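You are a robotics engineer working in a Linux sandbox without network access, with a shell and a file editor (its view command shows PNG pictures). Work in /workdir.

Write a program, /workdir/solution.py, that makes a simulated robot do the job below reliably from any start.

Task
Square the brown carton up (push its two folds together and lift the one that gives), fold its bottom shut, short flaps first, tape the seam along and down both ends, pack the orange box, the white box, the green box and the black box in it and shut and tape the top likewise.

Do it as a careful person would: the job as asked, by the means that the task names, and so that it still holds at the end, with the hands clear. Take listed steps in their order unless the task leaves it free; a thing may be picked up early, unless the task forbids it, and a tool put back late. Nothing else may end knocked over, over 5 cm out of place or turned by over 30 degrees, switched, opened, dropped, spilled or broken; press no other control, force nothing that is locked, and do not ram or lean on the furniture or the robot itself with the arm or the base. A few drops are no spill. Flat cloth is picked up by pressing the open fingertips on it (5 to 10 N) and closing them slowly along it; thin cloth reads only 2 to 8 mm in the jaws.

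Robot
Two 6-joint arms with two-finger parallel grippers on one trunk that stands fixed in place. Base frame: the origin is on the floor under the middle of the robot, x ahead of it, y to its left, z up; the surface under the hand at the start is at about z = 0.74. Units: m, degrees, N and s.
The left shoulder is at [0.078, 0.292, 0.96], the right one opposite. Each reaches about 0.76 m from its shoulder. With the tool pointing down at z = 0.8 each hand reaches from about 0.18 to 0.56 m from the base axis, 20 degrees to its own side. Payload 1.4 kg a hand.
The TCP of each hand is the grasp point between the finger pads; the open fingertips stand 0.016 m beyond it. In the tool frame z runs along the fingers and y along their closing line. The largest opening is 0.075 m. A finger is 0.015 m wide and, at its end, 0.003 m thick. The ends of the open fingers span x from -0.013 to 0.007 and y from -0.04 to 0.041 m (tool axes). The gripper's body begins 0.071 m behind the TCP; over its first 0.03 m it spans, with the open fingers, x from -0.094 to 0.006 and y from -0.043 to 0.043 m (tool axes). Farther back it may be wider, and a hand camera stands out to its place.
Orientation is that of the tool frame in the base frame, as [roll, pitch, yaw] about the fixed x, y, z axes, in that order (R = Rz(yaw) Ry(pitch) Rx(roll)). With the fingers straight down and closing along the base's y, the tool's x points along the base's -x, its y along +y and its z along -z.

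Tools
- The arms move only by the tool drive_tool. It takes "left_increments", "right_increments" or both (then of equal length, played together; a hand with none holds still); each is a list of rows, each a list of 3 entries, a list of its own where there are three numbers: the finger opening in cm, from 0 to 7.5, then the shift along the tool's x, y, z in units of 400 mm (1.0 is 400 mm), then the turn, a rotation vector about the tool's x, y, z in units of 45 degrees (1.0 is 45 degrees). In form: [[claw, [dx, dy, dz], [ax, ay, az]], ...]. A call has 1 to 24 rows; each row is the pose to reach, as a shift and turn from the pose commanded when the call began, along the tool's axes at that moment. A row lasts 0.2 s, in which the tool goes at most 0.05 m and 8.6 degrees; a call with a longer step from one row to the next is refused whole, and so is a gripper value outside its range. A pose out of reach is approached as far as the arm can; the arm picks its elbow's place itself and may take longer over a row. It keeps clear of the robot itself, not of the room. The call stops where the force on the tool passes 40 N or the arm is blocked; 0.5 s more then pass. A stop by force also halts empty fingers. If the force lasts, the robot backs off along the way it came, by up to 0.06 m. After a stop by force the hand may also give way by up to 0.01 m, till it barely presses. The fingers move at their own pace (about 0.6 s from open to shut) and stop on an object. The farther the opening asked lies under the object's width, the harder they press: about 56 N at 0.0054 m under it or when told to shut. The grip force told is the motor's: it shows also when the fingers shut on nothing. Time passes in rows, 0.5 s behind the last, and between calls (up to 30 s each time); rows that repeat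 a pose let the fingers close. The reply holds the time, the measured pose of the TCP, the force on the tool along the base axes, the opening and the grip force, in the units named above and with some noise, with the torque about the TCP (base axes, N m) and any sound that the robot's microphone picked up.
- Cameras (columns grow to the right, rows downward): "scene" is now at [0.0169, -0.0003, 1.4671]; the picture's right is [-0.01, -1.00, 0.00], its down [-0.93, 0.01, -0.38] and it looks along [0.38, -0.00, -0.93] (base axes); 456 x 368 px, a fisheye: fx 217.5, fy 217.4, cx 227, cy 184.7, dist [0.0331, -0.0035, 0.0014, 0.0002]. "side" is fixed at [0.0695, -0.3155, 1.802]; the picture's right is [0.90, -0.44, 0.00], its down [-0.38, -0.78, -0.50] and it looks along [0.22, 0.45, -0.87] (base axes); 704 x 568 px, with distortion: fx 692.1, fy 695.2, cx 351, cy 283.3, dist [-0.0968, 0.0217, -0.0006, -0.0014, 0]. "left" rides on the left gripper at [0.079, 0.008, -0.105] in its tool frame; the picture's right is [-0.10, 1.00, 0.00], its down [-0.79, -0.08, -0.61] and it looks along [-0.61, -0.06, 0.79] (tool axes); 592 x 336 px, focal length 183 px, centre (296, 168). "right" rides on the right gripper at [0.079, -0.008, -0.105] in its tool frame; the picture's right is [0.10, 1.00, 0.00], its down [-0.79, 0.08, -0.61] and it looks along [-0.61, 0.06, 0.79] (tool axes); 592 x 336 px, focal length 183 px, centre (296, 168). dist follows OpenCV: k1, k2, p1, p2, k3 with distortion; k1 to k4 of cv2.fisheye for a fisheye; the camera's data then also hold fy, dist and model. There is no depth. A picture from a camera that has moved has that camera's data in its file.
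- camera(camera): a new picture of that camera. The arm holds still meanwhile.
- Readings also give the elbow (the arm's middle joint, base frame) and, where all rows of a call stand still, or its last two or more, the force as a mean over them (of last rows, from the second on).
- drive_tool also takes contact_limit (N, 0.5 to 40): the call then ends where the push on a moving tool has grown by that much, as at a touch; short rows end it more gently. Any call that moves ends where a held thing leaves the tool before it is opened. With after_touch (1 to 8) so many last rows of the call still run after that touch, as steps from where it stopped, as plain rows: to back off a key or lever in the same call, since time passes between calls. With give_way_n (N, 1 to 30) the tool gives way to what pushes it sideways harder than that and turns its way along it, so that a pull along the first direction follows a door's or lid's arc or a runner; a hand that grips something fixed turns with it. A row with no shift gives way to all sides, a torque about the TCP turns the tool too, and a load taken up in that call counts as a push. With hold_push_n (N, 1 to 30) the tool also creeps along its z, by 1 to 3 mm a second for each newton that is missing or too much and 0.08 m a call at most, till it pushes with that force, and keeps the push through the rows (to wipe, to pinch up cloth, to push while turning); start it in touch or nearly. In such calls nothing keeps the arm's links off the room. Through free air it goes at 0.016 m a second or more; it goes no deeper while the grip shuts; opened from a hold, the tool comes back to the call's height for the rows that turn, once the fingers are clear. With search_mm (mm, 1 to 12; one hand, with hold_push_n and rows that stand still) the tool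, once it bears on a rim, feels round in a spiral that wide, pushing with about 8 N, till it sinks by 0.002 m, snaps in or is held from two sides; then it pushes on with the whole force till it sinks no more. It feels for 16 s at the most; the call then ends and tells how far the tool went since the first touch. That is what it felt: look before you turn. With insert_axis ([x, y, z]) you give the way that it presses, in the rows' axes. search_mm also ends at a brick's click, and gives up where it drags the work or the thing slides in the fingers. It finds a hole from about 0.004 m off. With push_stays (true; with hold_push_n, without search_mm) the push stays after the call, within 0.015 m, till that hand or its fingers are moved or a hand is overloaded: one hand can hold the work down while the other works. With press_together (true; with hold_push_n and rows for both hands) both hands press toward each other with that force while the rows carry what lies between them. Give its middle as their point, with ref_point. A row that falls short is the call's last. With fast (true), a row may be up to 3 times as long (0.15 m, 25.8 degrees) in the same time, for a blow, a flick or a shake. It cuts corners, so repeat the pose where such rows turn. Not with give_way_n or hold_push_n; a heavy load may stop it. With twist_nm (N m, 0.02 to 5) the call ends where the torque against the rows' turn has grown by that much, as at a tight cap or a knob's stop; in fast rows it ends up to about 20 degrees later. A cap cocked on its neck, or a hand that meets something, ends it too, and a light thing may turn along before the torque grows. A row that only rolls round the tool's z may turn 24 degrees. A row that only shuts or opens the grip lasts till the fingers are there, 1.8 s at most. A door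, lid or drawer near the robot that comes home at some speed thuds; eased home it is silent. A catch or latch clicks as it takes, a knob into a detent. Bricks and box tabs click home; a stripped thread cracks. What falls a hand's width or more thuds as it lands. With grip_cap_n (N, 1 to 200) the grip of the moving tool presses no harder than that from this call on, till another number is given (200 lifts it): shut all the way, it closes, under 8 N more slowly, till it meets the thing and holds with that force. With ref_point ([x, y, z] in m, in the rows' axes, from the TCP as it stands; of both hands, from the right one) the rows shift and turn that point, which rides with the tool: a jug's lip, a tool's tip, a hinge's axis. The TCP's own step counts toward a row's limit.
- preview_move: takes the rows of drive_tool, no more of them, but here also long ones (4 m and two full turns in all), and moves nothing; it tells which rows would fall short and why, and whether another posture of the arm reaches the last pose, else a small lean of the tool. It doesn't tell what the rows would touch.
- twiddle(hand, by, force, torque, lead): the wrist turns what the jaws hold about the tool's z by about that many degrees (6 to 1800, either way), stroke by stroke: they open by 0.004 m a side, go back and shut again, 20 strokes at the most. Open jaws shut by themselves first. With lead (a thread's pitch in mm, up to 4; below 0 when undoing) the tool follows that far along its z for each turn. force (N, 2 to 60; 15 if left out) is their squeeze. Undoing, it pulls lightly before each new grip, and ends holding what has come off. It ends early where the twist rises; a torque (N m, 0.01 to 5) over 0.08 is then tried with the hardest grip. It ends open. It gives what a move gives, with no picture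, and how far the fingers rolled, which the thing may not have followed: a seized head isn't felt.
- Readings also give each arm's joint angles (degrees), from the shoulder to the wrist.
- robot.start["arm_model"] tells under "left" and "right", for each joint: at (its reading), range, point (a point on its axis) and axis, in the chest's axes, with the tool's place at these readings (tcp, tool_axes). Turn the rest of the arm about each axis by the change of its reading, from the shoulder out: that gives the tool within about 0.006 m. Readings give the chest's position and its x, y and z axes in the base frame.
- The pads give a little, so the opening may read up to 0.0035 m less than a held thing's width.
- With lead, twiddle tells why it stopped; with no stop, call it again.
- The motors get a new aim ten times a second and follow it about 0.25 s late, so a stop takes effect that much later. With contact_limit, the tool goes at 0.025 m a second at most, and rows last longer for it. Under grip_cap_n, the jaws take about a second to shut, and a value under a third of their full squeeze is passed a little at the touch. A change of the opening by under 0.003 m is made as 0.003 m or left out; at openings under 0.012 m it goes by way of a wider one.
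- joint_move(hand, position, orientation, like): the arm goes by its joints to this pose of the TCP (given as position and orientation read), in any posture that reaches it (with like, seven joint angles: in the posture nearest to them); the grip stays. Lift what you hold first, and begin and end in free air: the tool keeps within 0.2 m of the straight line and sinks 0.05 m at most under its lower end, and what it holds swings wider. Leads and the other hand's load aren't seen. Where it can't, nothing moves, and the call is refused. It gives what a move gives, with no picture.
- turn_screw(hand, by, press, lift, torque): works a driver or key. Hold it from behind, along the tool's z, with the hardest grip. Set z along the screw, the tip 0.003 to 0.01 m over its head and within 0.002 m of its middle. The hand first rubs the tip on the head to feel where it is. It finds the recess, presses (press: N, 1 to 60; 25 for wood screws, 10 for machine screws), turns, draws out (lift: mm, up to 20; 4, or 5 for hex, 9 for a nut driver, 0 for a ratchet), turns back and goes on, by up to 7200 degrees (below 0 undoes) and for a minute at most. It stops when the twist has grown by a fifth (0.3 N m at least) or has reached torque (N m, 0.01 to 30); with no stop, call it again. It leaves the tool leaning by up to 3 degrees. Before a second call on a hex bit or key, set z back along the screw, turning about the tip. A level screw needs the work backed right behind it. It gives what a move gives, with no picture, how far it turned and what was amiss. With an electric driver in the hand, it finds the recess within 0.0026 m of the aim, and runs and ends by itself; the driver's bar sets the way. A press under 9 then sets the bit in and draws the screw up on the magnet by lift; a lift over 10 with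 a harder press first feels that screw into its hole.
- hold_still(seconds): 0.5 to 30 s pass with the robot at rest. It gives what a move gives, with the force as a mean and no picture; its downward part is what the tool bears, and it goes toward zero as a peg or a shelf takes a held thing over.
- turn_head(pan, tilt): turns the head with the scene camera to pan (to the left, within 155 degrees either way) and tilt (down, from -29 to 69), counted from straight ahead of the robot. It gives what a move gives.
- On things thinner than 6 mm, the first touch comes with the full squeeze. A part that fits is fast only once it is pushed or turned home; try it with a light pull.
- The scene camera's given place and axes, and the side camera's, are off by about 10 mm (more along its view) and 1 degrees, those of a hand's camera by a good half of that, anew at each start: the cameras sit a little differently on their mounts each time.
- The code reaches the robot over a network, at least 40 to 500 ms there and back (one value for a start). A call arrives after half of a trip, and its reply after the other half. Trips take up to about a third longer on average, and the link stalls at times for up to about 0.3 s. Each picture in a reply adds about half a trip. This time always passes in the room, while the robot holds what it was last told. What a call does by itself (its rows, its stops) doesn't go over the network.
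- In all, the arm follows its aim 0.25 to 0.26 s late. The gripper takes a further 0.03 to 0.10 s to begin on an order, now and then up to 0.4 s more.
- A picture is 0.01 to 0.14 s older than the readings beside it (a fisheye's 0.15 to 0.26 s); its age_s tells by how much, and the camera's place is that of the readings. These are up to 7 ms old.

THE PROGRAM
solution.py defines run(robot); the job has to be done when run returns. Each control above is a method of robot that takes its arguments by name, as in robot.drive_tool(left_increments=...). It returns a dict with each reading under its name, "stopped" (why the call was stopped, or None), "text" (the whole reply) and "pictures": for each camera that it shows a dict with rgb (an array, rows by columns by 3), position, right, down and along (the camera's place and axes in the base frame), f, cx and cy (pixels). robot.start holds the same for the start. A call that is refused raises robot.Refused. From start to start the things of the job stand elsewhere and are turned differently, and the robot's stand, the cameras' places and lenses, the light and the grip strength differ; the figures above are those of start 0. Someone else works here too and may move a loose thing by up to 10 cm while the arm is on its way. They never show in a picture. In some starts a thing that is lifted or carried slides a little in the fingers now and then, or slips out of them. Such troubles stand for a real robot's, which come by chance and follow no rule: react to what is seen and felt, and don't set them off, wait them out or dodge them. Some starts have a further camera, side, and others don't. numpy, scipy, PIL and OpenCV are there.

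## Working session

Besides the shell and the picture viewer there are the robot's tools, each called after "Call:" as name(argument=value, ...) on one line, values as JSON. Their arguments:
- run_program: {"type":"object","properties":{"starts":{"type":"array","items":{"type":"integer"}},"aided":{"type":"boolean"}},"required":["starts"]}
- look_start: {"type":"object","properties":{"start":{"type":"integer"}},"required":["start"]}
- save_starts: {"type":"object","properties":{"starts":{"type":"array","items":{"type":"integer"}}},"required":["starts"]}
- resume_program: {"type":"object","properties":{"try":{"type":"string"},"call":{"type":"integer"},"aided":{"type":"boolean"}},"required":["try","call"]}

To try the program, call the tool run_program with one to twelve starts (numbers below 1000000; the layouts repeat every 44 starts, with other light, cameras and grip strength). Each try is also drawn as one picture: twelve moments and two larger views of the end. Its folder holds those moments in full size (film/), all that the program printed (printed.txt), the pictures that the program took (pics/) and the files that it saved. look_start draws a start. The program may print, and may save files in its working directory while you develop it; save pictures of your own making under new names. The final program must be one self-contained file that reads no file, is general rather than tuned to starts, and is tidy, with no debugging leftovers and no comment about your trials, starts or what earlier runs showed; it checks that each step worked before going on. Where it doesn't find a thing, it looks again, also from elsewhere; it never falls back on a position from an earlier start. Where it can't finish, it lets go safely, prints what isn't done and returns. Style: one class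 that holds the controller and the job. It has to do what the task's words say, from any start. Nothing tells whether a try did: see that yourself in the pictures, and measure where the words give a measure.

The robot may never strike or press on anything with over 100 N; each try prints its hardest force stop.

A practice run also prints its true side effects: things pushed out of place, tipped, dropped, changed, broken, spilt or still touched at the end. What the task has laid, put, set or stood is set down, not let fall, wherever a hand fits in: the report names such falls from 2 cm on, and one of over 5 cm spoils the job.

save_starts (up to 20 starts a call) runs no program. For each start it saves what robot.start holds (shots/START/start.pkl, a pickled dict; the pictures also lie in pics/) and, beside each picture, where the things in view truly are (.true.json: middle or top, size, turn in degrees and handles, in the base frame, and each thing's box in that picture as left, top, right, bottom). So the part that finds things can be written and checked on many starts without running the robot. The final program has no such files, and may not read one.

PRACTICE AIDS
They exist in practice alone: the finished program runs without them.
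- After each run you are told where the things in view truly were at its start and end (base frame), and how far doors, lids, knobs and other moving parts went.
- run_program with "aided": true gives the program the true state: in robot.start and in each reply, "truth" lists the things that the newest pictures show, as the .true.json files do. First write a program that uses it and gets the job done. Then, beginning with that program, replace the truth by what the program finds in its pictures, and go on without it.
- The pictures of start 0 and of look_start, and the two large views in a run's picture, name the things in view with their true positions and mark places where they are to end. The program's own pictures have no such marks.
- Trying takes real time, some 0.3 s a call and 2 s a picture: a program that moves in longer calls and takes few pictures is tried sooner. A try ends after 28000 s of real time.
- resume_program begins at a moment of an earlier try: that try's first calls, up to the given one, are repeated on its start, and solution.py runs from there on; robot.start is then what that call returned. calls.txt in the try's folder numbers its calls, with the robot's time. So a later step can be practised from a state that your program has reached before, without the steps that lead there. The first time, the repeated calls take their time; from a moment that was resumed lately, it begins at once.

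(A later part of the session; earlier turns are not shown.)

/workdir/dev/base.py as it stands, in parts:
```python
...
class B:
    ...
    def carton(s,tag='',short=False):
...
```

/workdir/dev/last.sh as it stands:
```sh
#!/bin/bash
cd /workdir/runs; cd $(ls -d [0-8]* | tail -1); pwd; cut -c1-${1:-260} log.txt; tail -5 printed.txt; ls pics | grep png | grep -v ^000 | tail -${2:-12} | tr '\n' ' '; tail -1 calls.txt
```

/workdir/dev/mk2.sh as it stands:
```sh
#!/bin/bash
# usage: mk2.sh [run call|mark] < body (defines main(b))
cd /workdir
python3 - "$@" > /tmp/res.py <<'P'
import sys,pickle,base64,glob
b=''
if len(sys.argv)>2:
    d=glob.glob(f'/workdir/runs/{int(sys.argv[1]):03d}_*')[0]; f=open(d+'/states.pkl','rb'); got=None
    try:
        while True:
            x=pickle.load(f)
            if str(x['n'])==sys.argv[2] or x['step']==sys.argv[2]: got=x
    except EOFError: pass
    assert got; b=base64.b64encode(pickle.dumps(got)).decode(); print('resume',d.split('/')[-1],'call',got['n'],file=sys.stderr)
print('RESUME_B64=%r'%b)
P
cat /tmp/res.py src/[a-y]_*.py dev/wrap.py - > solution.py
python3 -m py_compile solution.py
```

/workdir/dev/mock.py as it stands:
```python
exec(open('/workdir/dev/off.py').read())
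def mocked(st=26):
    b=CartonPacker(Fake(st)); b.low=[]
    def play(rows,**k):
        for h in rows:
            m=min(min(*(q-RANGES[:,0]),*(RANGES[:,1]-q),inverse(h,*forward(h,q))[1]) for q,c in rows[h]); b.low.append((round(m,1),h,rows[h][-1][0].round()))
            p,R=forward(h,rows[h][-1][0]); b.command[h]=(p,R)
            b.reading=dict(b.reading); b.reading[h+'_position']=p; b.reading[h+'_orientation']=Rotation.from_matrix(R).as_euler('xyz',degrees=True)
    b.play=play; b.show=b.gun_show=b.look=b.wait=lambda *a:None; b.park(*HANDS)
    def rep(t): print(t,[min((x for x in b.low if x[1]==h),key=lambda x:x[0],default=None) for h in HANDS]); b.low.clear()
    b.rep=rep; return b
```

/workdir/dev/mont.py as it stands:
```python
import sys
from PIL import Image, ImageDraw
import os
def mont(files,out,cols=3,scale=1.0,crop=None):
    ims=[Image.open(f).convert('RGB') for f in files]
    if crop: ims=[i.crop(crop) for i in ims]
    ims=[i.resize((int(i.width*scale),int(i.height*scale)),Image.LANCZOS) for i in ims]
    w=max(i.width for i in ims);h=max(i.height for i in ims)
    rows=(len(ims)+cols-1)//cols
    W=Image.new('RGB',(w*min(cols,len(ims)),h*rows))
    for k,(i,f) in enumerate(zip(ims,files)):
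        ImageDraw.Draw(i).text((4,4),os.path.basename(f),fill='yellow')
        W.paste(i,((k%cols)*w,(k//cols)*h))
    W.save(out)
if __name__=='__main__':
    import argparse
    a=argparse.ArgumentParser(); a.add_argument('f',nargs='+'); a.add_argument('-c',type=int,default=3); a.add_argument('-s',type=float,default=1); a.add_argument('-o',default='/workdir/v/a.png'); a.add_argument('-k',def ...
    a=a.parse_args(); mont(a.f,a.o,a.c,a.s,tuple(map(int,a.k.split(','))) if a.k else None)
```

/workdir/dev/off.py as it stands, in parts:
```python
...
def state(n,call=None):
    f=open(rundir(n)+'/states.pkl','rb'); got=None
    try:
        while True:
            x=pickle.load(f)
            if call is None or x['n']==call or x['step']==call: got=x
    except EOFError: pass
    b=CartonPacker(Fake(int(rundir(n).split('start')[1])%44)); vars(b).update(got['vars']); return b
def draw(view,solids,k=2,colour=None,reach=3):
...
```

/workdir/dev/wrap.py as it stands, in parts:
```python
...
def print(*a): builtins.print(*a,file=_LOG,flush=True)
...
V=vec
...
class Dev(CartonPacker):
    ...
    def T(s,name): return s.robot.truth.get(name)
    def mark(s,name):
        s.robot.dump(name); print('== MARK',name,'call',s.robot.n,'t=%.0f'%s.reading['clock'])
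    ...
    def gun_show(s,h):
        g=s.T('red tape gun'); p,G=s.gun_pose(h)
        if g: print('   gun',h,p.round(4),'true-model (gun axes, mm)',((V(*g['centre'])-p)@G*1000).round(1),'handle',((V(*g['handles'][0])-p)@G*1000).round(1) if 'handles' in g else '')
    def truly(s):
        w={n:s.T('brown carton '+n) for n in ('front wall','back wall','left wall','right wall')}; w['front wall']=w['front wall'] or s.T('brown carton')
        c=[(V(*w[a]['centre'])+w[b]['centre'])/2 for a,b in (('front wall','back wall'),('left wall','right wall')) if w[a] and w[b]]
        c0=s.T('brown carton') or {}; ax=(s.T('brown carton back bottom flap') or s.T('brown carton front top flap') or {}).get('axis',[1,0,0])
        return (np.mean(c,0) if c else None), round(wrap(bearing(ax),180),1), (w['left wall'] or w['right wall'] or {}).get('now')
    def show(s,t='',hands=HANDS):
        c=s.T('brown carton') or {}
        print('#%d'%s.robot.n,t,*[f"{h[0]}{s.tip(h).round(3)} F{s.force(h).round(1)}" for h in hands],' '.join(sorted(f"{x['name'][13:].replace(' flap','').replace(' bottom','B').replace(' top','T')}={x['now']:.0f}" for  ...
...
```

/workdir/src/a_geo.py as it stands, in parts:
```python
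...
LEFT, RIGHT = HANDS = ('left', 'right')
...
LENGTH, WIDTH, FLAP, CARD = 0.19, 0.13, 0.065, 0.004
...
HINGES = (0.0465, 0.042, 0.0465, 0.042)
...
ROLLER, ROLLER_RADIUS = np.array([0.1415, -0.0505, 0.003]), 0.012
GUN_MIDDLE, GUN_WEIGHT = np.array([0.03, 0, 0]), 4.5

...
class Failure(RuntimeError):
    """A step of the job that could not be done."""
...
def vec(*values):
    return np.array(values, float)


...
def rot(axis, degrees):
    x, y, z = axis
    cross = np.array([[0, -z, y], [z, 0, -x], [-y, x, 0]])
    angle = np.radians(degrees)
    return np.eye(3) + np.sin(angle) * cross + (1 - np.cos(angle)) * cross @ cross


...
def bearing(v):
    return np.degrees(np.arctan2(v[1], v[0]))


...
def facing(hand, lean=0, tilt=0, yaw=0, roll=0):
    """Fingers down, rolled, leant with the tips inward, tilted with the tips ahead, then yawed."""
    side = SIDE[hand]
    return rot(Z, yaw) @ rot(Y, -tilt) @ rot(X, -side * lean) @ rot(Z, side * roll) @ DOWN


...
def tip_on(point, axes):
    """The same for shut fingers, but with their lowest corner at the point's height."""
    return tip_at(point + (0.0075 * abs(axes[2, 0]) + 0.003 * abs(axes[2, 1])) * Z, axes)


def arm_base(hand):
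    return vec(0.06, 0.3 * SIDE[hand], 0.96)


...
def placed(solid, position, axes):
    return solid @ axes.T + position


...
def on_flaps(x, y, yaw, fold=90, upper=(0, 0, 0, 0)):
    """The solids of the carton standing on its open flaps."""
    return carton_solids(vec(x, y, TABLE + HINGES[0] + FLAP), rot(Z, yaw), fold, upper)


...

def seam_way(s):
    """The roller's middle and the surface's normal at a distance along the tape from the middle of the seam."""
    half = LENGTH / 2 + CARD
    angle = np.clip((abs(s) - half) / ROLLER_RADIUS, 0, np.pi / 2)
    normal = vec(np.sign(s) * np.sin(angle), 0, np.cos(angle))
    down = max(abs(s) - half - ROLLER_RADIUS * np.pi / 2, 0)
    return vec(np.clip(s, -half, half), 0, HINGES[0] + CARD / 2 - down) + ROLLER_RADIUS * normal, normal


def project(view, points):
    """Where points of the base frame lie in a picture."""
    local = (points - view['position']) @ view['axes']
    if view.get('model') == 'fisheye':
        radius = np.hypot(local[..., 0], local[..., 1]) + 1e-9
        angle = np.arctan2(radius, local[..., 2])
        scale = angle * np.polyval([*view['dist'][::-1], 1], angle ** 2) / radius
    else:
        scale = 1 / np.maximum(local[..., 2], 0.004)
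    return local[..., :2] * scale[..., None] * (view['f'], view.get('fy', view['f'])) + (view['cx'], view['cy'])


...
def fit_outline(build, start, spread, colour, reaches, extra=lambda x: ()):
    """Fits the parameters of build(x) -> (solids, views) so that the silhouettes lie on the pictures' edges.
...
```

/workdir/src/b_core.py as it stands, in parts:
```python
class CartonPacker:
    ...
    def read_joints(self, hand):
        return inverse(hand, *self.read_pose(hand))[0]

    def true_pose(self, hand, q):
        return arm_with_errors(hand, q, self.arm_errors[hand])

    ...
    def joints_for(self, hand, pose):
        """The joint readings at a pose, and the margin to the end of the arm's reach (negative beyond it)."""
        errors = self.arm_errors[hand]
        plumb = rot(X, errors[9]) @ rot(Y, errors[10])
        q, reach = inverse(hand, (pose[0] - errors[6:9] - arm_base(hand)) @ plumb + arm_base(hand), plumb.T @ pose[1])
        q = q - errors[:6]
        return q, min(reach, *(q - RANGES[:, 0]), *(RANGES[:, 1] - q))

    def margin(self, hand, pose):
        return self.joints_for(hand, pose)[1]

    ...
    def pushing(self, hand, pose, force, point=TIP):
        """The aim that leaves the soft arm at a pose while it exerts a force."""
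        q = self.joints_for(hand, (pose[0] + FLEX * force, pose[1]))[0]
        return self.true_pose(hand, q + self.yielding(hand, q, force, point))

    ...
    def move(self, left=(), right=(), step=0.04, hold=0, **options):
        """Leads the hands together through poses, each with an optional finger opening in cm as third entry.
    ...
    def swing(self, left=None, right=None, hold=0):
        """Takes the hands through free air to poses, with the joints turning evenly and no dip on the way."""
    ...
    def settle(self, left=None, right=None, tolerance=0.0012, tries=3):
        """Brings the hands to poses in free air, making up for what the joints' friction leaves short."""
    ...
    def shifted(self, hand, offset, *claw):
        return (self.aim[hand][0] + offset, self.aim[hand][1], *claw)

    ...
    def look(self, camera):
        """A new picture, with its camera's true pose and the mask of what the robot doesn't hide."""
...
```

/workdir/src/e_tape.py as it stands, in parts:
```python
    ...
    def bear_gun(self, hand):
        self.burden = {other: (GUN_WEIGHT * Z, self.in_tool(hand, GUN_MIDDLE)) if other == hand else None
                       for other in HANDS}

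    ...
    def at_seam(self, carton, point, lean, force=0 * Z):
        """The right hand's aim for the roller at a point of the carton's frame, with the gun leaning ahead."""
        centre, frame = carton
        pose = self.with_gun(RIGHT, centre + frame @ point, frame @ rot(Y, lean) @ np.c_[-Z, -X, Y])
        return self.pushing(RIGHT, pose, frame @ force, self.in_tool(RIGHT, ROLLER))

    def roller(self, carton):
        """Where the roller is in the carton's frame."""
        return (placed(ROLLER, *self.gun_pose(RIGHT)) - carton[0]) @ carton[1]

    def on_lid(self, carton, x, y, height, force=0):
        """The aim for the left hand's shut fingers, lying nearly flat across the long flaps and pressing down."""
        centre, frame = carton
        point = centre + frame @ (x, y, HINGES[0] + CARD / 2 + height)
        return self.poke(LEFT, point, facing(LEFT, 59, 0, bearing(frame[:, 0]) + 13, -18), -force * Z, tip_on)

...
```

View /workdir/v/a.png

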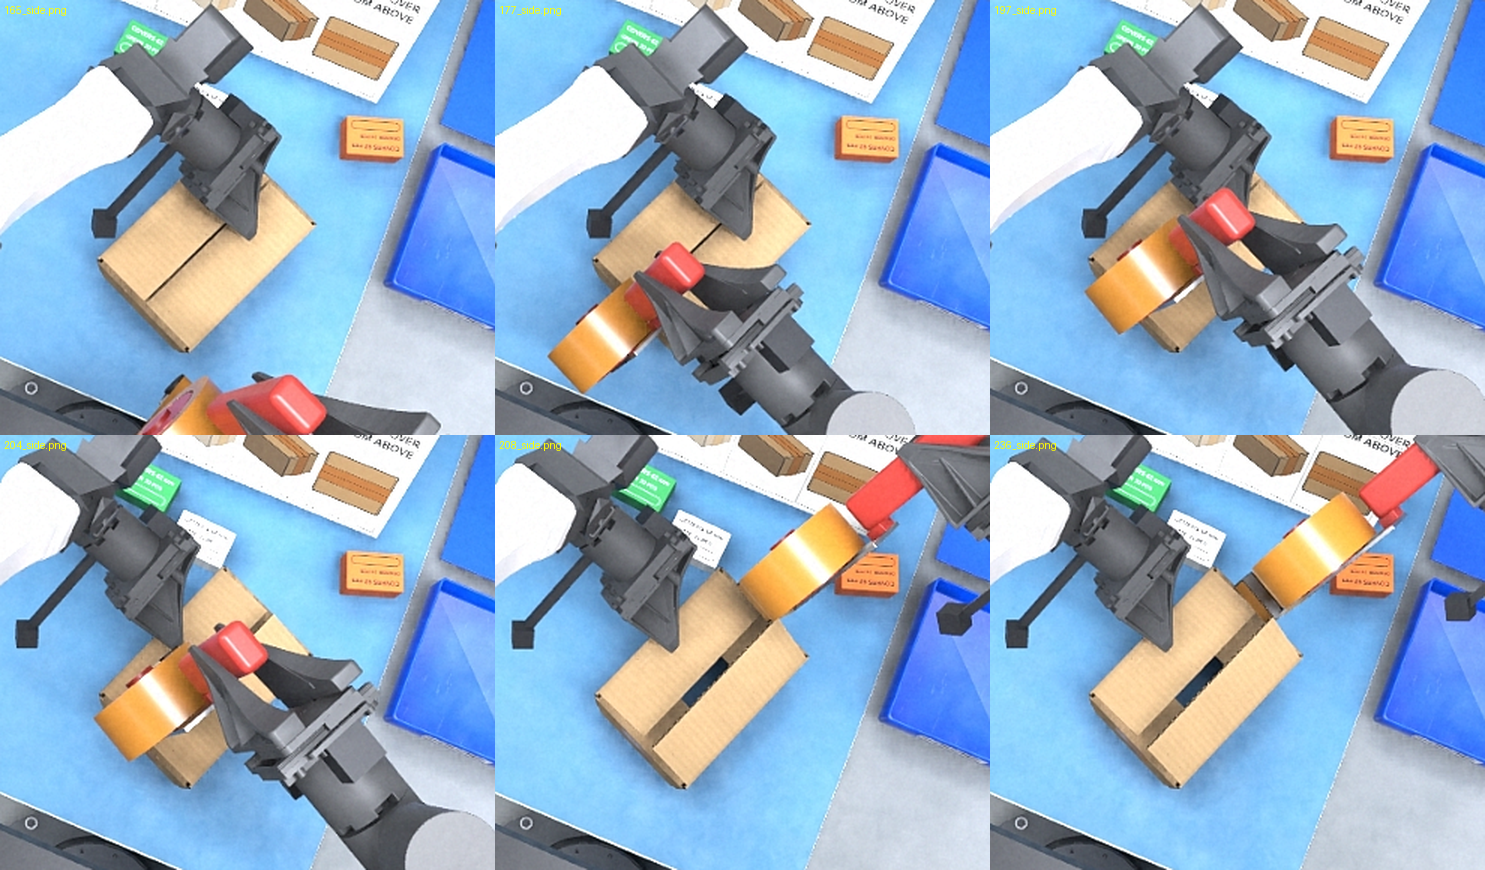

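```bash
cd /workdir
cat > /tmp/m.py <<'E'
exec(open('/workdir/dev/mock.py').read())
b=state(48,'upright')
c=b.carton; psi=bearing(c[1][:,0])
p,n=seam_way(-0.165)
rt=b.at_seam(c,p+0.025*n,15)[0]; print('right tcp',rt,b.margin(RIGHT,b.at_seam(c,p+0.025*n,15)))
def plane(pose):
    q=b.joints_for(LEFT,pose)[0]; h=np.radians(-q[0]); d=rt-arm_base(LEFT); return d[0]*np.sin(h)-d[1]*np.cos(h)
print('old',plane(b.on_lid(c,0.04,-0.025,0,12)),b.joints_for(LEFT,b.on_lid(c,0.04,-0.025,0,12)))
for roll in (90,-90):
  for x in (0.03,0.06):
    for dy in (-20,0,20,35):
      for tilt in (0,15,30):
        ax=facing(LEFT,36,tilt,psi+dy,roll)
        if ax[2,0]<0: continue
        pose=b.pushing(LEFT,tip_on(c[0]+c[1]@(x,-0.02,0.0485),ax),-10*Z)
        q,m=b.joints_for(LEFT,pose); cam=(placed(vec(0.079,0,-0.108),*pose)-c[0])@c[1]
        print(roll,x,dy,tilt,q.round(),round(m),'plane %.3f'%plane(pose),'cam',cam.round(3))
E
python3 /tmp/m.py
```

```text
right tcp [0.2962 0.0416 1.0866] 35.81962638167795
old 0.13104149992806075 (array([25.5893, 46.049 , 75.9399, 38.7589, 43.9644,  9.9774]), np.float64(41.96444208341167))
90 0.03 -20 0 [ 27.  76.  13. 102.  64.  72.] -14 plane 0.121 cam [ 0.027 -0.014  0.172]
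90 0.03 -20 15 [26. 53. 58. 69. 60. 70.] 19 plane 0.127 cam [-0.003 -0.002  0.17 ]
90 0.03 -20 30 [25. 42. 81. 45. 55. 69.] 43 plane 0.133 cam [-0.037  0.009  0.157]
90 0.03 0 0 [27. 47. 67. 66. 62. 96.] 22 plane 0.125 cam [ 0.03  -0.015  0.174]
90 0.03 0 15 [27. 36. 89. 44. 63. 96.] 22 plane 0.124 cam [-0.009 -0.014  0.169]
90 0.03 0 30 [ 27.  28. 106.  21.  63.  95.] 23 plane 0.122 cam [-0.045 -0.014  0.156]
90 0.03 20 0 [ 28.  32.  93.  44.  65. 122.] -4 plane 0.116 cam [ 0.027 -0.013  0.171]
90 0.03 20 15 [ 30.  25. 108.  26.  70. 121.] -3 plane 0.105 cam [-0.011 -0.025  0.165]
90 0.03 20 30 [ 32.  20. 121.   8.  76. 118.] 0 plane 0.092 cam [-0.047 -0.037  0.149]
90 0.03 35 0 [ 31.  24. 107.  32.  70. 141.] -23 plane 0.099 cam [ 0.023 -0.012  0.168]
90 0.03 35 15 [ 34.  19. 117.  19.  79. 138.] -20 plane 0.079 cam [-0.011 -0.033  0.16 ]
90 0.03 35 30 [ 38.  16. 126.   5.  88. 133.] -15 plane 0.058 cam [-0.044 -0.054  0.142]
90 0.06 -20 0 [ 27.  77.  13. 101.  64.  72.] -13 plane 0.122 cam [ 0.029 -0.012  0.165]
90 0.06 -20 15 [26. 64. 37. 79. 60. 70.] 9 plane 0.128 cam [ 0.027 -0.002  0.169]
90 0.06 -20 30 [25. 49. 69. 50. 55. 69.] 38 plane 0.134 cam [-0.007  0.009  0.156]
90 0.06 0 0 [26. 56. 51. 73. 62. 96.] 15 plane 0.126 cam [ 0.06  -0.015  0.173]
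90 0.06 0 15 [27. 43. 77. 48. 63. 95.] 23 plane 0.125 cam [ 0.022 -0.014  0.169]
90 0.06 0 30 [27. 34. 96. 25. 63. 95.] 23 plane 0.123 cam [-0.015 -0.014  0.155]
90 0.06 20 0 [ 28.  39.  83.  48.  65. 122.] -4 plane 0.118 cam [ 0.057 -0.013  0.17 ]
90 0.06 20 15 [ 30.  30.  99.  29.  70. 120.] -2 plane 0.108 cam [ 0.019 -0.025  0.165]
90 0.06 20 30 [ 32.  25. 113.  11.  76. 117.] 1 plane 0.096 cam [-0.017 -0.037  0.148]
90 0.06 35 0 [ 31.  30.  98.  35.  70. 141.] -23 plane 0.102 cam [ 0.053 -0.012  0.167]
90 0.06 35 15 [ 34.  25. 109.  21.  79. 137.] -19 plane 0.084 cam [ 0.019 -0.033  0.159]
90 0.06 35 30 [ 37.  21. 119.   7.  88. 132.] -14 plane 0.064 cam [-0.013 -0.054  0.141]
```

```bash
cd /workdir && python3 - <<'E'
s=open('src/e_tape.py').read()
i=s.index("    def on_lid(")
s=s[:i]+'''    def on_lid(self, carton, x, y, height, force=0, lean=39):
        """The aim for the left hand's shut fingers, their sloping backs lying across the seam and pressing down."""
        centre, frame = carton
        point = centre + frame @ (x, y, HINGES[0] + CARD / 2 + height)
        axes = facing(LEFT, lean, 6, bearing(frame[:, 0]), 90)
        return (*self.pushing(LEFT, tip_on(point, axes), -force * Z), 0)

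    def hold_flaps(self, carton):
        """Presses both long flaps down on the far half of the seam."""
        self.swing(left=self.on_lid(carton, 0.055, -0.024, 0.1))
        self.settle(self.on_lid(carton, 0.055, -0.024, 0.05), tries=2)
        self.move([self.on_lid(carton, 0.055, y, height, force) for y, height, force in
                   ((-0.024, 0.036, 2), (-0.022, 0.02, 7), (-0.019, 0.008, 10), (-0.018, 0, 12))], step=0.008, hold=1)

    def brace(self, carton):
        """Takes the left hand off the seam and presses on the carton beside it."""
        self.move([self.on_lid(carton, 0.055, -0.018, 0), self.on_lid(carton, 0.055, -0.01, 0.03),
                   self.on_lid(carton, 0.03, 0.055, 0.03, lean=42)], step=0.015)
        self.settle(self.on_lid(carton, 0.01, 0.054, 0.012, lean=42), tries=2)
        self.move([self.on_lid(carton, 0.01, 0.054, 0, force, 42) for force in (0, 12)], step=0.006, hold=1)

    def roll(self, carton, state, until):
        """Draws the roller along the seam's way up to a distance, always from where it has really got to."""
        ways = np.arange(-0.19, 0.19, 0.0005)
        points = np.array([seam_way(s)[0] for s in ways])
        for _ in range(14):
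            at = self.roller(carton) - state['error']
            s = ways[np.linalg.norm(points - at * (1, 0, 1), axis=1).argmin()]
            point, normal = seam_way(s)
            print('#%d s %.4f off %.4f y %.4f drag %.1f side %.1f' % (self.robot.n, s, (at - point) @ normal, at[1], state['drag'], state['side']), at.round(4), (self.force(RIGHT) @ carton[1]).round(1))
            if abs((at - point) @ normal) > 0.025 or abs(at[1]) > 0.025:
                raise Failure('the roller left the seam')
            if s > until:
                return
            if abs(s) < 0.08:
                state['error'] = np.clip(state['error'] + 0.6 * ((at - point) @ normal) * normal, -0.007, 0.007)
            if state['goal'] is not None:
                state['drag'] = np.clip(state['drag'] + 50 * (state['goal'] - s), 0, 6)
            state['side'] -= 40 * at[1]
            from_corner = abs(abs(s + 0.004) - 0.108)
            state['goal'] = s + np.clip(from_corner / 2, 0.008, 0.02)
            point, normal = seam_way(state['goal'])
            press = np.interp(from_corner, (0.012, 0.035), (2.5, 4.5))
            force = -press * normal + state['drag'] * np.cross(Y, normal) + state['side'] * Y
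            lean = np.interp(state['goal'], (-0.05, 0.09), (15, 42))
            self.move(right=self.at_seam(carton, point + state['error'], lean, force), step=0.008, hold=1)

'''
open('src/e_tape.py','w').write(s)
E
dev/mk2.sh 48 upright <<'E'
def main(b):
    c=b.carton; g,R=b.gun_hold[RIGHT]; b.gun_hold[RIGHT]=(g-V(0.007,0.003,-0.002),R); b.bear_gun(RIGHT)
    b.hold_flaps(c); b.show('hold'); b.look('side'); b.look('scene'); b.look(LEFT); b.show(); print(b.read_joints(LEFT)); b.mark('held')
    assert min(b.T('brown carton %s bottom flap'%f)['now'] for f in('back','front'))>85
    p,n=seam_way(-0.165)
    b.move(right=[b.at_seam(c,V(-0.15,-0.05,0.06),15),b.at_seam(c,p+0.025*n,15)]); b.settle(right=b.at_seam(c,p+0.012*n,15)); print(b.roller(c)); b.mark('before')
    for f in (1.5,4):
        b.move(right=b.at_seam(c,p,15,-f*n),step=0.006,hold=2); print(b.roller(c))
    b.st=dict(error=((b.roller(c)-p)@n)*n,goal=None,drag=1.0,side=0.0); b.mark('touch')
    b.roll(c,b.st,-0.05); b.look('side'); b.look('scene'); b.show(); b.mark('started')
    b.brace(c); b.look('side'); b.show('brace'); b.mark('braced')
    b.roll(c,b.st,0.08); b.look('side'); b.show(); b.gun_show(RIGHT); b.mark('far')
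    b.roll(c,b.st,0.16); b.look('side'); b.show(); b.gun_show(RIGHT); b.mark('down')
E
```

```text
resume 048_start26 call 126
```

Call:
resume_program(try="048_start26", call=126, aided=true)

```text
start 26: the program ran to its end; ended at 359 s after 50 calls; force stops 0; side effects: ct carton back bottom is still touched; ct gun is still touched; picture: runs/050_start26/film.png
truly, at the start (base frame, m): orange box middle [0.62, -0.148, 0.757], turned 109.0 degrees; brown carton inside top [0.333, 0.078, 0.808], turned -89.0 degrees; white box middle [0.574, 0.067, 0.757], turned -93.0 degrees; green box middle [0.615, 0.157, 0.757], turned -96.0 degrees; black box middle [0.54, 0.18, 0.757], turned -93.0 degrees; brown carton back bottom flap middle [0.295, -0.052, 0.75], turned to 0.0 degrees (shut 90.0, open 0.0); brown carton back wall middle [0.374, -0.051, 0.75], turned to 178.0 degrees (shut 90.0, open 0.0); brown carton front bottom flap middle [0.294, 0.078, 0.742], turned to 0.0 degrees (shut 90.0, open 0.0); brown carton left bottom flap middle [0.298, 0.108, 0.748], turned to 0.0 degrees (shut 90.0, open 0.0); red tape gun middle [0.409, 0.329, 0.769], turned 10.0 degrees; brown carton back top flap middle [0.453, -0.051, 0.75], turned to 0.0 degrees (shut 90.0, open 0.0); brown carton left wall middle [0.373, 0.109, 0.748], turned to 2.0 degrees (shut 90.0, open 0.0); brown carton left top flap middle [0.447, 0.109, 0.748], turned to 0.0 degrees (shut 90.0, open 0.0); brown carton front top flap middle [0.452, 0.079, 0.742], turned to 0.0 degrees (shut 90.0, open 0.0); white guide roller middle [0.405, 0.485, 0.762], turned -90.0 degrees; roll hub middle [0.29, 0.505, 0.756], turned -90.0 degrees
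truly, at the end (base frame, m): brown carton middle [0.37, -0.059, 0.851], turned -23.0 degrees; orange box middle [0.62, -0.148, 0.757], turned 109.0 degrees; brown carton inside top [0.396, 0.002, 0.891], turned -23.0 degrees; white box middle [0.574, 0.067, 0.757], turned -93.0 degrees; green box middle [0.615, 0.157, 0.757], turned -96.0 degrees; black box middle [0.54, 0.18, 0.757], turned -93.0 degrees; brown carton back bottom flap middle [0.41, 0.033, 0.899], turned to 86.5 degrees (shut 90.0, open 0.0); brown carton back wall middle [0.423, 0.064, 0.851], turned to 90.1 degrees (shut 90.0, open 0.0); brown carton right bottom flap middle [0.455, -0.023, 0.887], turned to 100.5 degrees (shut 90.0, open 0.0); brown carton front bottom flap middle [0.383, -0.029, 0.897], turned to 91.0 degrees (shut 90.0, open 0.0); brown carton left bottom flap middle [0.337, 0.028, 0.887], turned to 101.3 degrees (shut 90.0, open 0.0); brown carton right wall middle [0.486, -0.036, 0.851], turned to 89.9 degrees (shut 90.0, open 0.0); red tape gun middle [0.551, -0.072, 0.98], turned 156.0 degrees; brown carton left wall middle [0.307, 0.041, 0.851], turned to 89.9 degrees (shut 90.0, open 0.0); brown carton left top flap middle [0.308, 0.04, 0.776], turned to 1.0 degrees (shut 90.0, open 0.0); brown carton front top flap middle [0.371, -0.058, 0.773], turned to 2.3 degrees (shut 90.0, open 0.0)
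truly, parts that move: brown carton back bottom flap turns from 90 (shut) to 0 (open) degrees: 0 at the start, 0 to 86.5 on the way, 86.5 at the end; brown carton back wall turns from 90 (shut) to 0 (open) degrees: 178 at the start, 89.8 to 178 on the way, 90.1 at the end; brown carton front bottom flap turns from 90 (shut) to 0 (open) degrees: 0 at the start, 0 to 91.1 on the way, 91 at the end; brown carton left bottom flap turns from 90 (shut) to 0 (open) degrees: 0 at the start, 0 to 101.6 on the way, 101.3 at the end; brown carton back top flap turns from 90 (shut) to 0 (open) degrees: 0 at the start, 0 to 0 on the way, 0 at the end; brown carton left wall turns from 90 (shut) to 0 (open) degrees: 2 at the start, 2 to 90.2 on the way, 89.9 at the end; brown carton left top flap turns from 90 (shut) to 0 (open) degrees: 0 at the start, 0 to 1.1 on the way, 1 at the end; brown carton front top flap turns from 90 (shut) to 0 (open) degrees: 0 at the start, 0 to 2.4 on the way, 2.3 at the end
```

```bash
cd /workdir && dev/last.sh 200 20
```

```text
/workdir/runs/050_start26
#131 hold l[ 0.435 -0.035  0.898] F[-1.8 -1.2 13.2] r[ 0.269 -0.036  1.224] F[ 0.6  0.3 -3.7] backB=86 frontB=91 leftB=101 right wall=90 rightB=100 [0.372, -0.054, 0.851] -23.0 90
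#134  l[ 0.435 -0.035  0.898] F[-1.8 -1.2 13.2] r[ 0.269 -0.036  1.224] F[ 0.6  0.3 -3.7] backB=86 frontB=91 leftB=101 right wall=90 rightB=100 [0.372, -0.054, 0.851] -23.0 90
[25.7978 48.4651 65.5837 60.9663 54.023  95.0346]
== MARK held call 134 t=295
[-0.1223  0.0021  0.0031]
== MARK before call 139 t=303
[-0.1088  0.002   0.0037]
#141 heard rip
[-0.1063  0.0029  0.0049]
== MARK touch call 141 t=307
#141 s -0.1615 off 0.0000 y 0.0029 drag 1.0 side 0.0 [-0.111   0.0029  0.0049] [-5.  -2.2 -5.9]
#142 heard rip
#142 s -0.1285 off -0.0071 y 0.0138 drag 1.0 side -0.1 [-0.1039  0.0138  0.0379] [-5.6  0.3 -5.1]
#143 s -0.1060 off -0.0020 y 0.0132 drag 0.3 side -0.7 [-0.1044  0.0132  0.057 ] [-3.   0.9 -5.4]
#144 s -0.1125 off -0.0017 y -0.0106 drag 0.0 side -1.2 [-0.1083 -0.0106  0.0529] [-1.6 -1.3 -4.2]
#145 s -0.1110 off -0.0032 y -0.0069 drag 0.7 side -0.8 [-0.1063 -0.0069  0.0533] [-0.3  1.  -0.9]
#146 s -0.1105 off -0.0039 y -0.0068 drag 1.1 side -0.5 [-0.1056 -0.0068  0.0533] [ 0.   1.4 -2.9]
#147 s -0.1100 off -0.0040 y -0.0066 drag 1.4 side -0.2 [-0.1053 -0.0066  0.0534] [-2.7 -1.5 -5.7]
#148 s -0.1095 off -0.0039 y -0.0063 drag 1.8 side 0.0 [-0.1051 -0.0063  0.0538] [-3.4 -0.4 -4.5]
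#149 s -0.1080 off -0.0042 y -0.0065 drag 2.2 side 0.3 [-0.1042 -0.0065  0.0543] [-5.  -1.6 -4.9]
#150 s -0.1075 off -0.0041 y -0.0068 drag 2.5 side 0.5 [-0.1041 -0.0068  0.0545] [-4.6 -1.  -3.5]
#151 s -0.1070 off -0.0047 y -0.0064 drag 2.9 side 0.8 [-0.1036 -0.0064  0.0542] [-3.7 -1.  -2.1]
#152 heard rip
#152 s -0.1025 off -0.0017 y -0.0028 drag 3.3 side 1.1 [-0.1021 -0.0028  0.0583] [-4.2 -1.2 -2.8]
#153 s -0.0550 off 0.0040 y 0.0092 drag 3.4 side 1.2 [-0.0548  0.0092  0.0645] [-1.4 -2.1 -3.5]
#154 heard snap, rip
#154 s -0.0120 off 0.0003 y 0.0058 drag 1.5 side 0.8 [-0.0122  0.0058  0.0608] [-2.  -3.5 -2.1]
#156  l[ 0.435 -0.036  0.898] F[-1.9 -0.6 12.8] r[0.424 0.006 1.157] F[-3.2 -2.4 -2.1] backB=86 frontB=91 leftB=101 right wall=90 rightB=100 [0.372, -0.055, 0.851] -23.0 90
== MARK started call 156 t=325
#162 brace l[0.425 0.046 0.9  ] F[ 2.3  0.8 14.6] r[0.423 0.007 1.157] F[-1.4  0.1 -3.3] backB=86 frontB=91 frontT=2 leftB=101 right wall=90 rightB=101 [0.37, -0.059, 0.851] -23.0 90
== MARK braced call 162 t=335
#162 s -0.0135 off 0.0004 y 0.0057 drag 1.5 side 0.8 [-0.0135  0.0057  0.0609] [-1.3 -0.5 -3.3]
#163 heard rip, rip
#163 s 0.0155 off -0.0001 y 0.0049 drag 0.4 side 0.6 [0.0156 0.0049 0.0604] [-2.5 -2.1 -0.5]
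#164 heard rip
#164 s 0.0385 off 0.0003 y 0.0030 drag 0.0 side 0.4 [0.0383 0.003  0.0608] [-3.7 -1.9  0. ]
#165 heard rip
#165 s 0.0625 off 0.0002 y 0.0031 drag 0.0 side 0.3 [0.0624 0.0031 0.0607] [-3.3 -0.8 -1.2]
#166 heard rip
#166 s 0.0875 off 0.0006 y 0.0024 drag 0.0 side 0.2 [0.0873 0.0024 0.0611] [-4.3 -1.3 -1.2]
#167  l[0.425 0.046 0.9  ] F[ 0.8  0.3 12.7] r[ 0.607 -0.073  1.122] F[-4.5  0.5 -1.2] backB=86 frontB=91 frontT=2 leftB=101 right wall=90 rightB=100 [0.37, -0.059, 0.851] -23.0 90
   gun right [ 0.5261 -0.0586  1.0563] true-model (gun axes, mm) [ 0.6 -1.3  3.2] handle [-92.3 -19.8   0.8]
== MARK far call 167 t=346
#167 s 0.0875 off 0.0006 y 0.0024 drag 0.0 side 0.2 [0.0873 0.0024 0.0611] [-4.3 -1.3 -1.2]
#168 s 0.1140 off 0.0000 y 0.0034 drag 0.0 side 0.1 [0.1104 0.0034 0.0523] [-2.8 -1.1 -3.9]
#169 s 0.0955 off -0.0080 y -0.0033 drag 0.0 side -0.1 [ 0.0953 -0.0033  0.0525] [-4.2 -2.6 -5.2]
#170 s 0.1190 off 0.0012 y -0.0001 drag 1.3 side 0.1 [ 0.1122 -0.0001  0.0475] [ 1.8  0.6 -5.2]
#171 s 0.1235 off -0.0096 y -0.0056 drag 0.6 side 0.1 [ 0.1014 -0.0056  0.0428] [ 1.4 -0.  -2.5]
#172 s 0.1315 off -0.0101 y -0.0054 drag 0.7 side 0.3 [ 0.1009 -0.0054  0.0348] [ 3.9  0.9 -2.8]
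#173 s 0.1410 off -0.0113 y -0.0058 drag 0.8 side 0.5 [ 0.0997 -0.0058  0.0252] [ 1.7 -0.7 -3.2]
#174 heard rip
#174 s 0.1555 off -0.0123 y -0.0061 drag 1.0 side 0.7 [ 0.0987 -0.0061  0.0111] [ 1.5 -0.9 -3. ]
#175 heard rip
#175 s 0.1730 off -0.0124 y -0.0051 drag 1.2 side 1.0 [ 0.0986 -0.0051 -0.0065] [ 2.9 -1.6 -3.1]
#176  l[0.425 0.046 0.9  ] F[ 0.4  1.1 13.1] r[ 0.631 -0.083  1.043] F[ 2.  -2.6 -3.1] backB=86 frontB=91 frontT=2 leftB=101 right wall=90 rightB=100 [0.37, -0.059, 0.851] -23.0 90
   gun right [ 0.5453 -0.0705  0.9844] true-model (gun axes, mm) [-0.9 -7.2  0.9] handle [-95.  -24.1  -1.5]
== MARK down call 176 t=358
159_right.png 165_side.png 166_scene.png 167_left.png 189_side.png 190_scene.png 196_side.png 202_side.png 211_side.png 176 358.6 s camera
```

```bash
cd /workdir/runs/050_start26/pics && python3 /workdir/dev/mont.py 189_side.png 196_side.png 202_side.png 211_side.png -c 2 -s 2 -k 290,170,600,410
```

```text
(no output)
```

View /workdir/v/a.png

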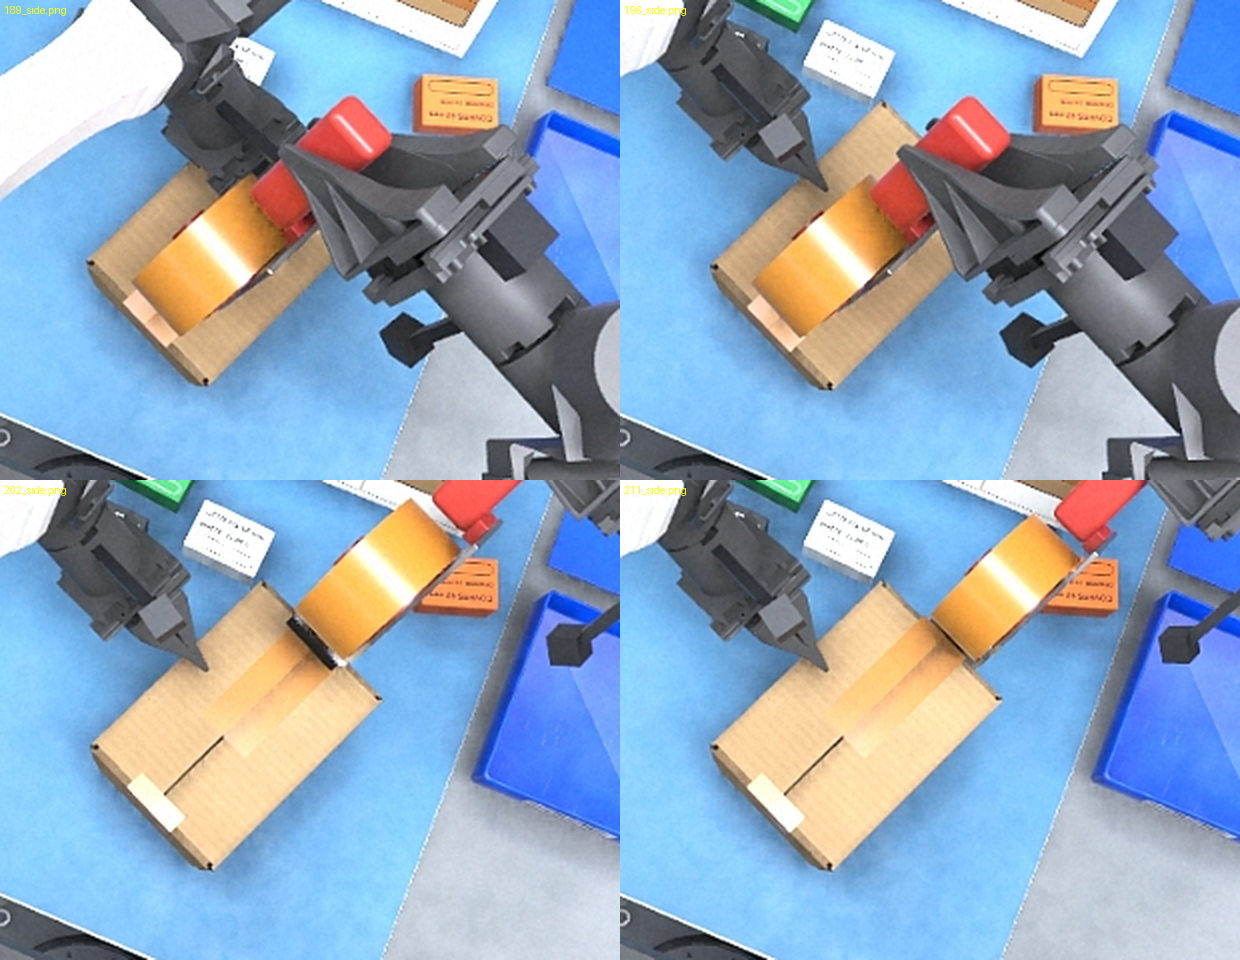

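```bash
cd /workdir/runs/050_start26/pics && python3 /workdir/dev/mont.py 166_scene.png 167_left.png 159_right.png 190_scene.png -c 2 -s 1.1; cd /workdir
```

```text
(no output)
```

View /workdir/v/a.png

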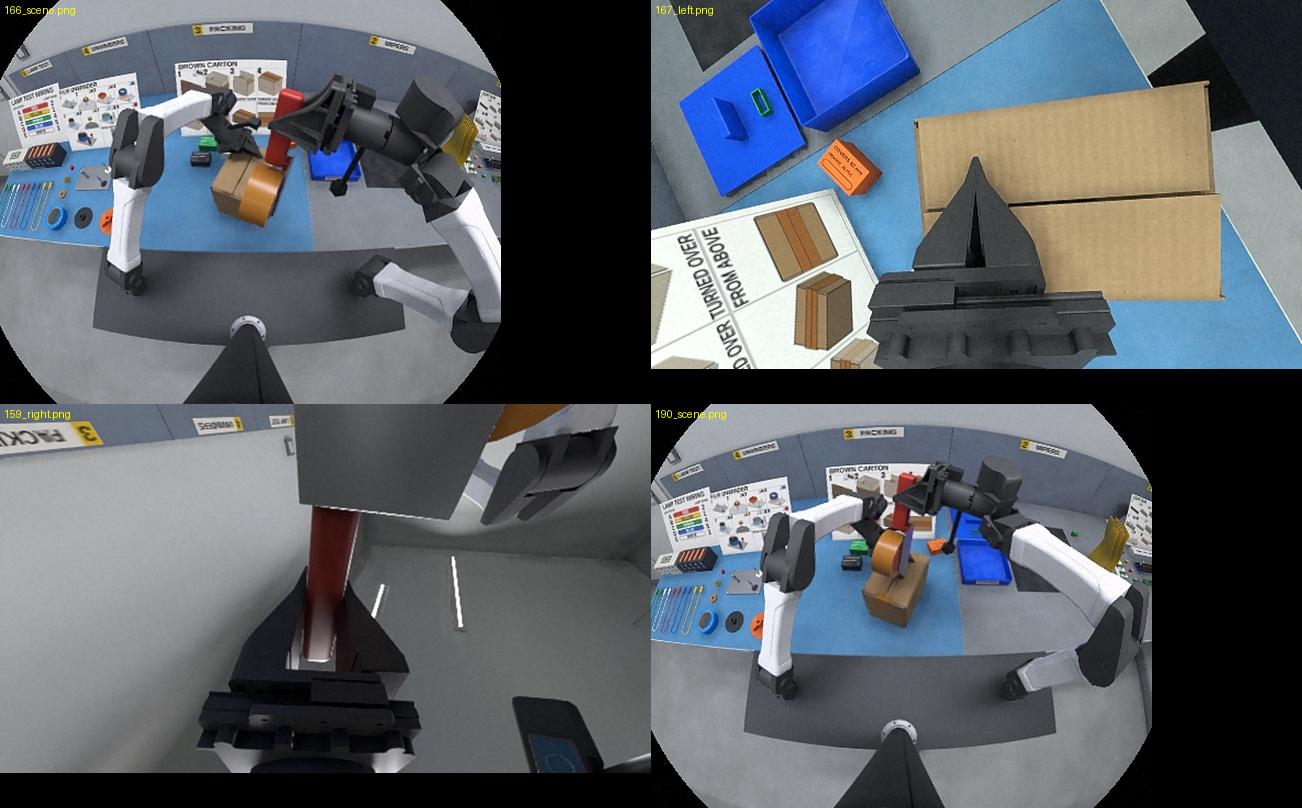

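```bash
cd /workdir && python3 - <<'E'
s=open('src/e_tape.py').read()
i=s.index("    def roll(")
s=s[:i]+'''    def draw(self, carton, x, z, ahead=0, down=0):
        """Aims the roller at a point of the seam's plane with some force; tells the (x, z) that it has got to."""
        self.steer -= 0.6 * self.roller(carton)[1]
        lean = np.interp(x, (-0.04, 0.08), (15, 42))
        self.move(right=self.at_seam(carton, vec(x, self.steer, z), lean, vec(ahead, 0, -down)), step=0.008, hold=1)
        x, y, z = self.roller(carton)
        print('#%d' % self.robot.n, vec(x, y, z), round(self.steer, 4), (self.force(RIGHT) @ carton[1]).round(1))
        if abs(y) > 0.025:
            raise Failure('the roller left the seam')
        return x, z

    def start_tape(self, carton):
        """Sticks the tape on the near end and draws it up, round the edge and a third of the way along."""
        end, top = ROLLER_WAY
        self.move(right=[self.at_seam(carton, point, 15) for point in (vec(-0.15, -0.05, 0.06), vec(-0.135, 0, -0.015))])
        self.settle(right=self.at_seam(carton, vec(-end - 0.012, 0, 0), 15))
        self.steer = 0
        self.draw(carton, -end, 0, 2)
        for height in np.arange(0, 0.04, 0.009):
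            self.draw(carton, -end, height, 5)
        for height in np.arange(0.04, top + 0.02, 0.004):
            x, z = self.draw(carton, -end, height, 3.3 + 100 * max(height - top, 0))
            if x > 0.016 - end:
                break
        else:
            raise Failure('the roller is caught at the near end')
        for x in (x - 0.004, *np.arange(x + 0.01, -0.025, 0.015)):
            self.draw(carton, x, top, down=7)

    def finish_tape(self, carton):
        """Draws the tape on to the far edge and down that end."""
        end, top = ROLLER_WAY
        for x in np.linspace(self.roller(carton)[0], 0.085, 7)[1:]:
            self.draw(carton, x, top, down=7)
        for x in np.arange(0.09, end + 0.02, 0.005):
            x, z = self.draw(carton, x, top, down=6)
            if z < top - 0.014:
                break
        else:
            raise Failure('the roller is caught at the far end')
        self.draw(carton, end, z, -2.5, 0.5)
        for height in np.linspace(z, 0, 4):
            self.draw(carton, end, height, -5, 0.5)

'''
s=s.replace("lean=39)","lean=41)")
open('src/e_tape.py','w').write(s)
s=open('src/a_geo.py').read()
s=s.replace("GUN_MIDDLE, GUN_WEIGHT =","ROLLER_WAY = (LENGTH / 2 + CARD + ROLLER_RADIUS, HINGES[0] + CARD / 2 + ROLLER_RADIUS)\nGUN_MIDDLE, GUN_WEIGHT =")
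i=s.index("def seam_way"); j=s.index("def project"); s=s[:i]+s[j:]
open('src/a_geo.py','w').write(s)
E
dev/mk2.sh 48 upright <<'E'
def main(b):
    c=b.carton; g,R=b.gun_hold[RIGHT]; b.gun_hold[RIGHT]=(g-V(0.007,0.003,-0.002),R); b.bear_gun(RIGHT)
    b.hold_flaps(c); v=b.look(LEFT); b.show(); 
    p,k=fit_outline(lambda x:(on_flaps(*x[:4],(x[4],98,x[5],98)),[v]),(*c[0][:2],bearing(c[1][:,0]),90,90,88),(0.01,0.01,3,3,3,3),'brown',(16,8,3,2)); print(p,k,b.truly())
    c=b.carton=(V(p[0],p[1],0.851),rot(Z,p[2])); b.mark('held')
    assert min(b.T('brown carton %s bottom flap'%f)['now'] for f in('back','front'))>85
    b.start_tape(c); b.show(); b.mark('started')
    b.brace(c); b.show('brace'); b.mark('braced')
    b.finish_tape(c); b.look('side'); b.show(); b.gun_show(RIGHT); b.mark('down')
    b.move(right=b.at_seam(c,V(0.125,0,0),42),step=0.008); b.show()
    for x,z,l in ((0.14,0.0,35),(0.15,0.02,25),(0.16,0.05,15),(0.16,0.09,10),(0.14,0.13,10)):
        b.move(right=b.at_seam(c,V(x,0,z),l),step=0.015); b.show((x,z))
    b.look('side'); b.mark('cut')
    b.move(b.shifted(LEFT,0.08*Z)); b.show()
    b.swing(right=b.at_seam(c,V(0.0,-0.25,0.15),10),left=b.true_pose(LEFT,b.PARKED)); b.look('side'); b.look('scene'); b.show(); b.mark('clear')
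E
```

```text
resume 048_start26 call 126
```

Call:
resume_program(try="048_start26", call=126, aided=true)

```text
start 26: the program ran to its end; ended at 368 s after 53 calls; force stops 0; side effects: ct gun is still touched; picture: runs/051_start26/film.png
truly, at the start (base frame, m): orange box middle [0.62, -0.148, 0.757], turned 109.0 degrees; brown carton inside top [0.333, 0.078, 0.808], turned -89.0 degrees; white box middle [0.574, 0.067, 0.757], turned -93.0 degrees; green box middle [0.615, 0.157, 0.757], turned -96.0 degrees; black box middle [0.54, 0.18, 0.757], turned -93.0 degrees; brown carton back bottom flap middle [0.295, -0.052, 0.75], turned to 0.0 degrees (shut 90.0, open 0.0); brown carton back wall middle [0.374, -0.051, 0.75], turned to 178.0 degrees (shut 90.0, open 0.0); brown carton front bottom flap middle [0.294, 0.078, 0.742], turned to 0.0 degrees (shut 90.0, open 0.0); brown carton left bottom flap middle [0.298, 0.108, 0.748], turned to 0.0 degrees (shut 90.0, open 0.0); red tape gun middle [0.409, 0.329, 0.769], turned 10.0 degrees; brown carton back top flap middle [0.453, -0.051, 0.75], turned to 0.0 degrees (shut 90.0, open 0.0); brown carton left wall middle [0.373, 0.109, 0.748], turned to 2.0 degrees (shut 90.0, open 0.0); brown carton left top flap middle [0.447, 0.109, 0.748], turned to 0.0 degrees (shut 90.0, open 0.0); brown carton front top flap middle [0.452, 0.079, 0.742], turned to 0.0 degrees (shut 90.0, open 0.0); white guide roller middle [0.405, 0.485, 0.762], turned -90.0 degrees; roll hub middle [0.29, 0.505, 0.756], turned -90.0 degrees
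truly, at the end (base frame, m): brown carton middle [0.367, -0.064, 0.851], turned -23.0 degrees; orange box middle [0.62, -0.148, 0.757], turned 109.0 degrees; brown carton inside top [0.394, -0.003, 0.891], turned -23.0 degrees; white box middle [0.574, 0.067, 0.757], turned -93.0 degrees; green box middle [0.615, 0.157, 0.757], turned -96.0 degrees; black box middle [0.54, 0.18, 0.757], turned -93.0 degrees; red tape gun middle [0.283, -0.209, 1.152], turned 151.0 degrees; roll hub middle [0.29, 0.505, 0.756], turned -90.0 degrees; clamp disc middle [0.3, 0.645, 0.747], turned -90.0 degrees; white guide roller middle [0.405, 0.485, 0.762], turned -90.0 degrees; guard film roll middle [0.29, 0.785, 0.755], turned -90.0 degrees; black guide roller middle [0.47, 0.485, 0.762], turned -90.0 degrees; brown carton front bottom flap middle [0.38, -0.034, 0.897], turned to 91.0 degrees (shut 90.0, open 0.0); brown carton right bottom flap middle [0.453, -0.029, 0.887], turned to 100.5 degrees (shut 90.0, open 0.0); brown carton left bottom flap middle [0.335, 0.022, 0.887], turned to 101.2 degrees (shut 90.0, open 0.0); brown carton back bottom flap middle [0.407, 0.028, 0.897], turned to 90.5 degrees (shut 90.0, open 0.0)
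truly, parts that move: brown carton back bottom flap turns from 90 (shut) to 0 (open) degrees: 0 at the start, 0 to 90.6 on the way, 90.5 at the end; brown carton back wall turns from 90 (shut) to 0 (open) degrees: 178 at the start, 89.8 to 178 on the way, 90.2 at the end; brown carton front bottom flap turns from 90 (shut) to 0 (open) degrees: 0 at the start, 0 to 91.2 on the way, 91 at the end; brown carton left bottom flap turns from 90 (shut) to 0 (open) degrees: 0 at the start, 0 to 101.6 on the way, 101.2 at the end; brown carton back top flap turns from 90 (shut) to 0 (open) degrees: 0 at the start, 0 to 0 on the way, 0 at the end; brown carton left wall turns from 90 (shut) to 0 (open) degrees: 2 at the start, 2 to 90.2 on the way, 89.8 at the end; brown carton left top flap turns from 90 (shut) to 0 (open) degrees: 0 at the start, 0 to 1.1 on the way, 1 at the end; brown carton front top flap turns from 90 (shut) to 0 (open) degrees: 0 at the start, 0 to 0 on the way, 0 at the end
```

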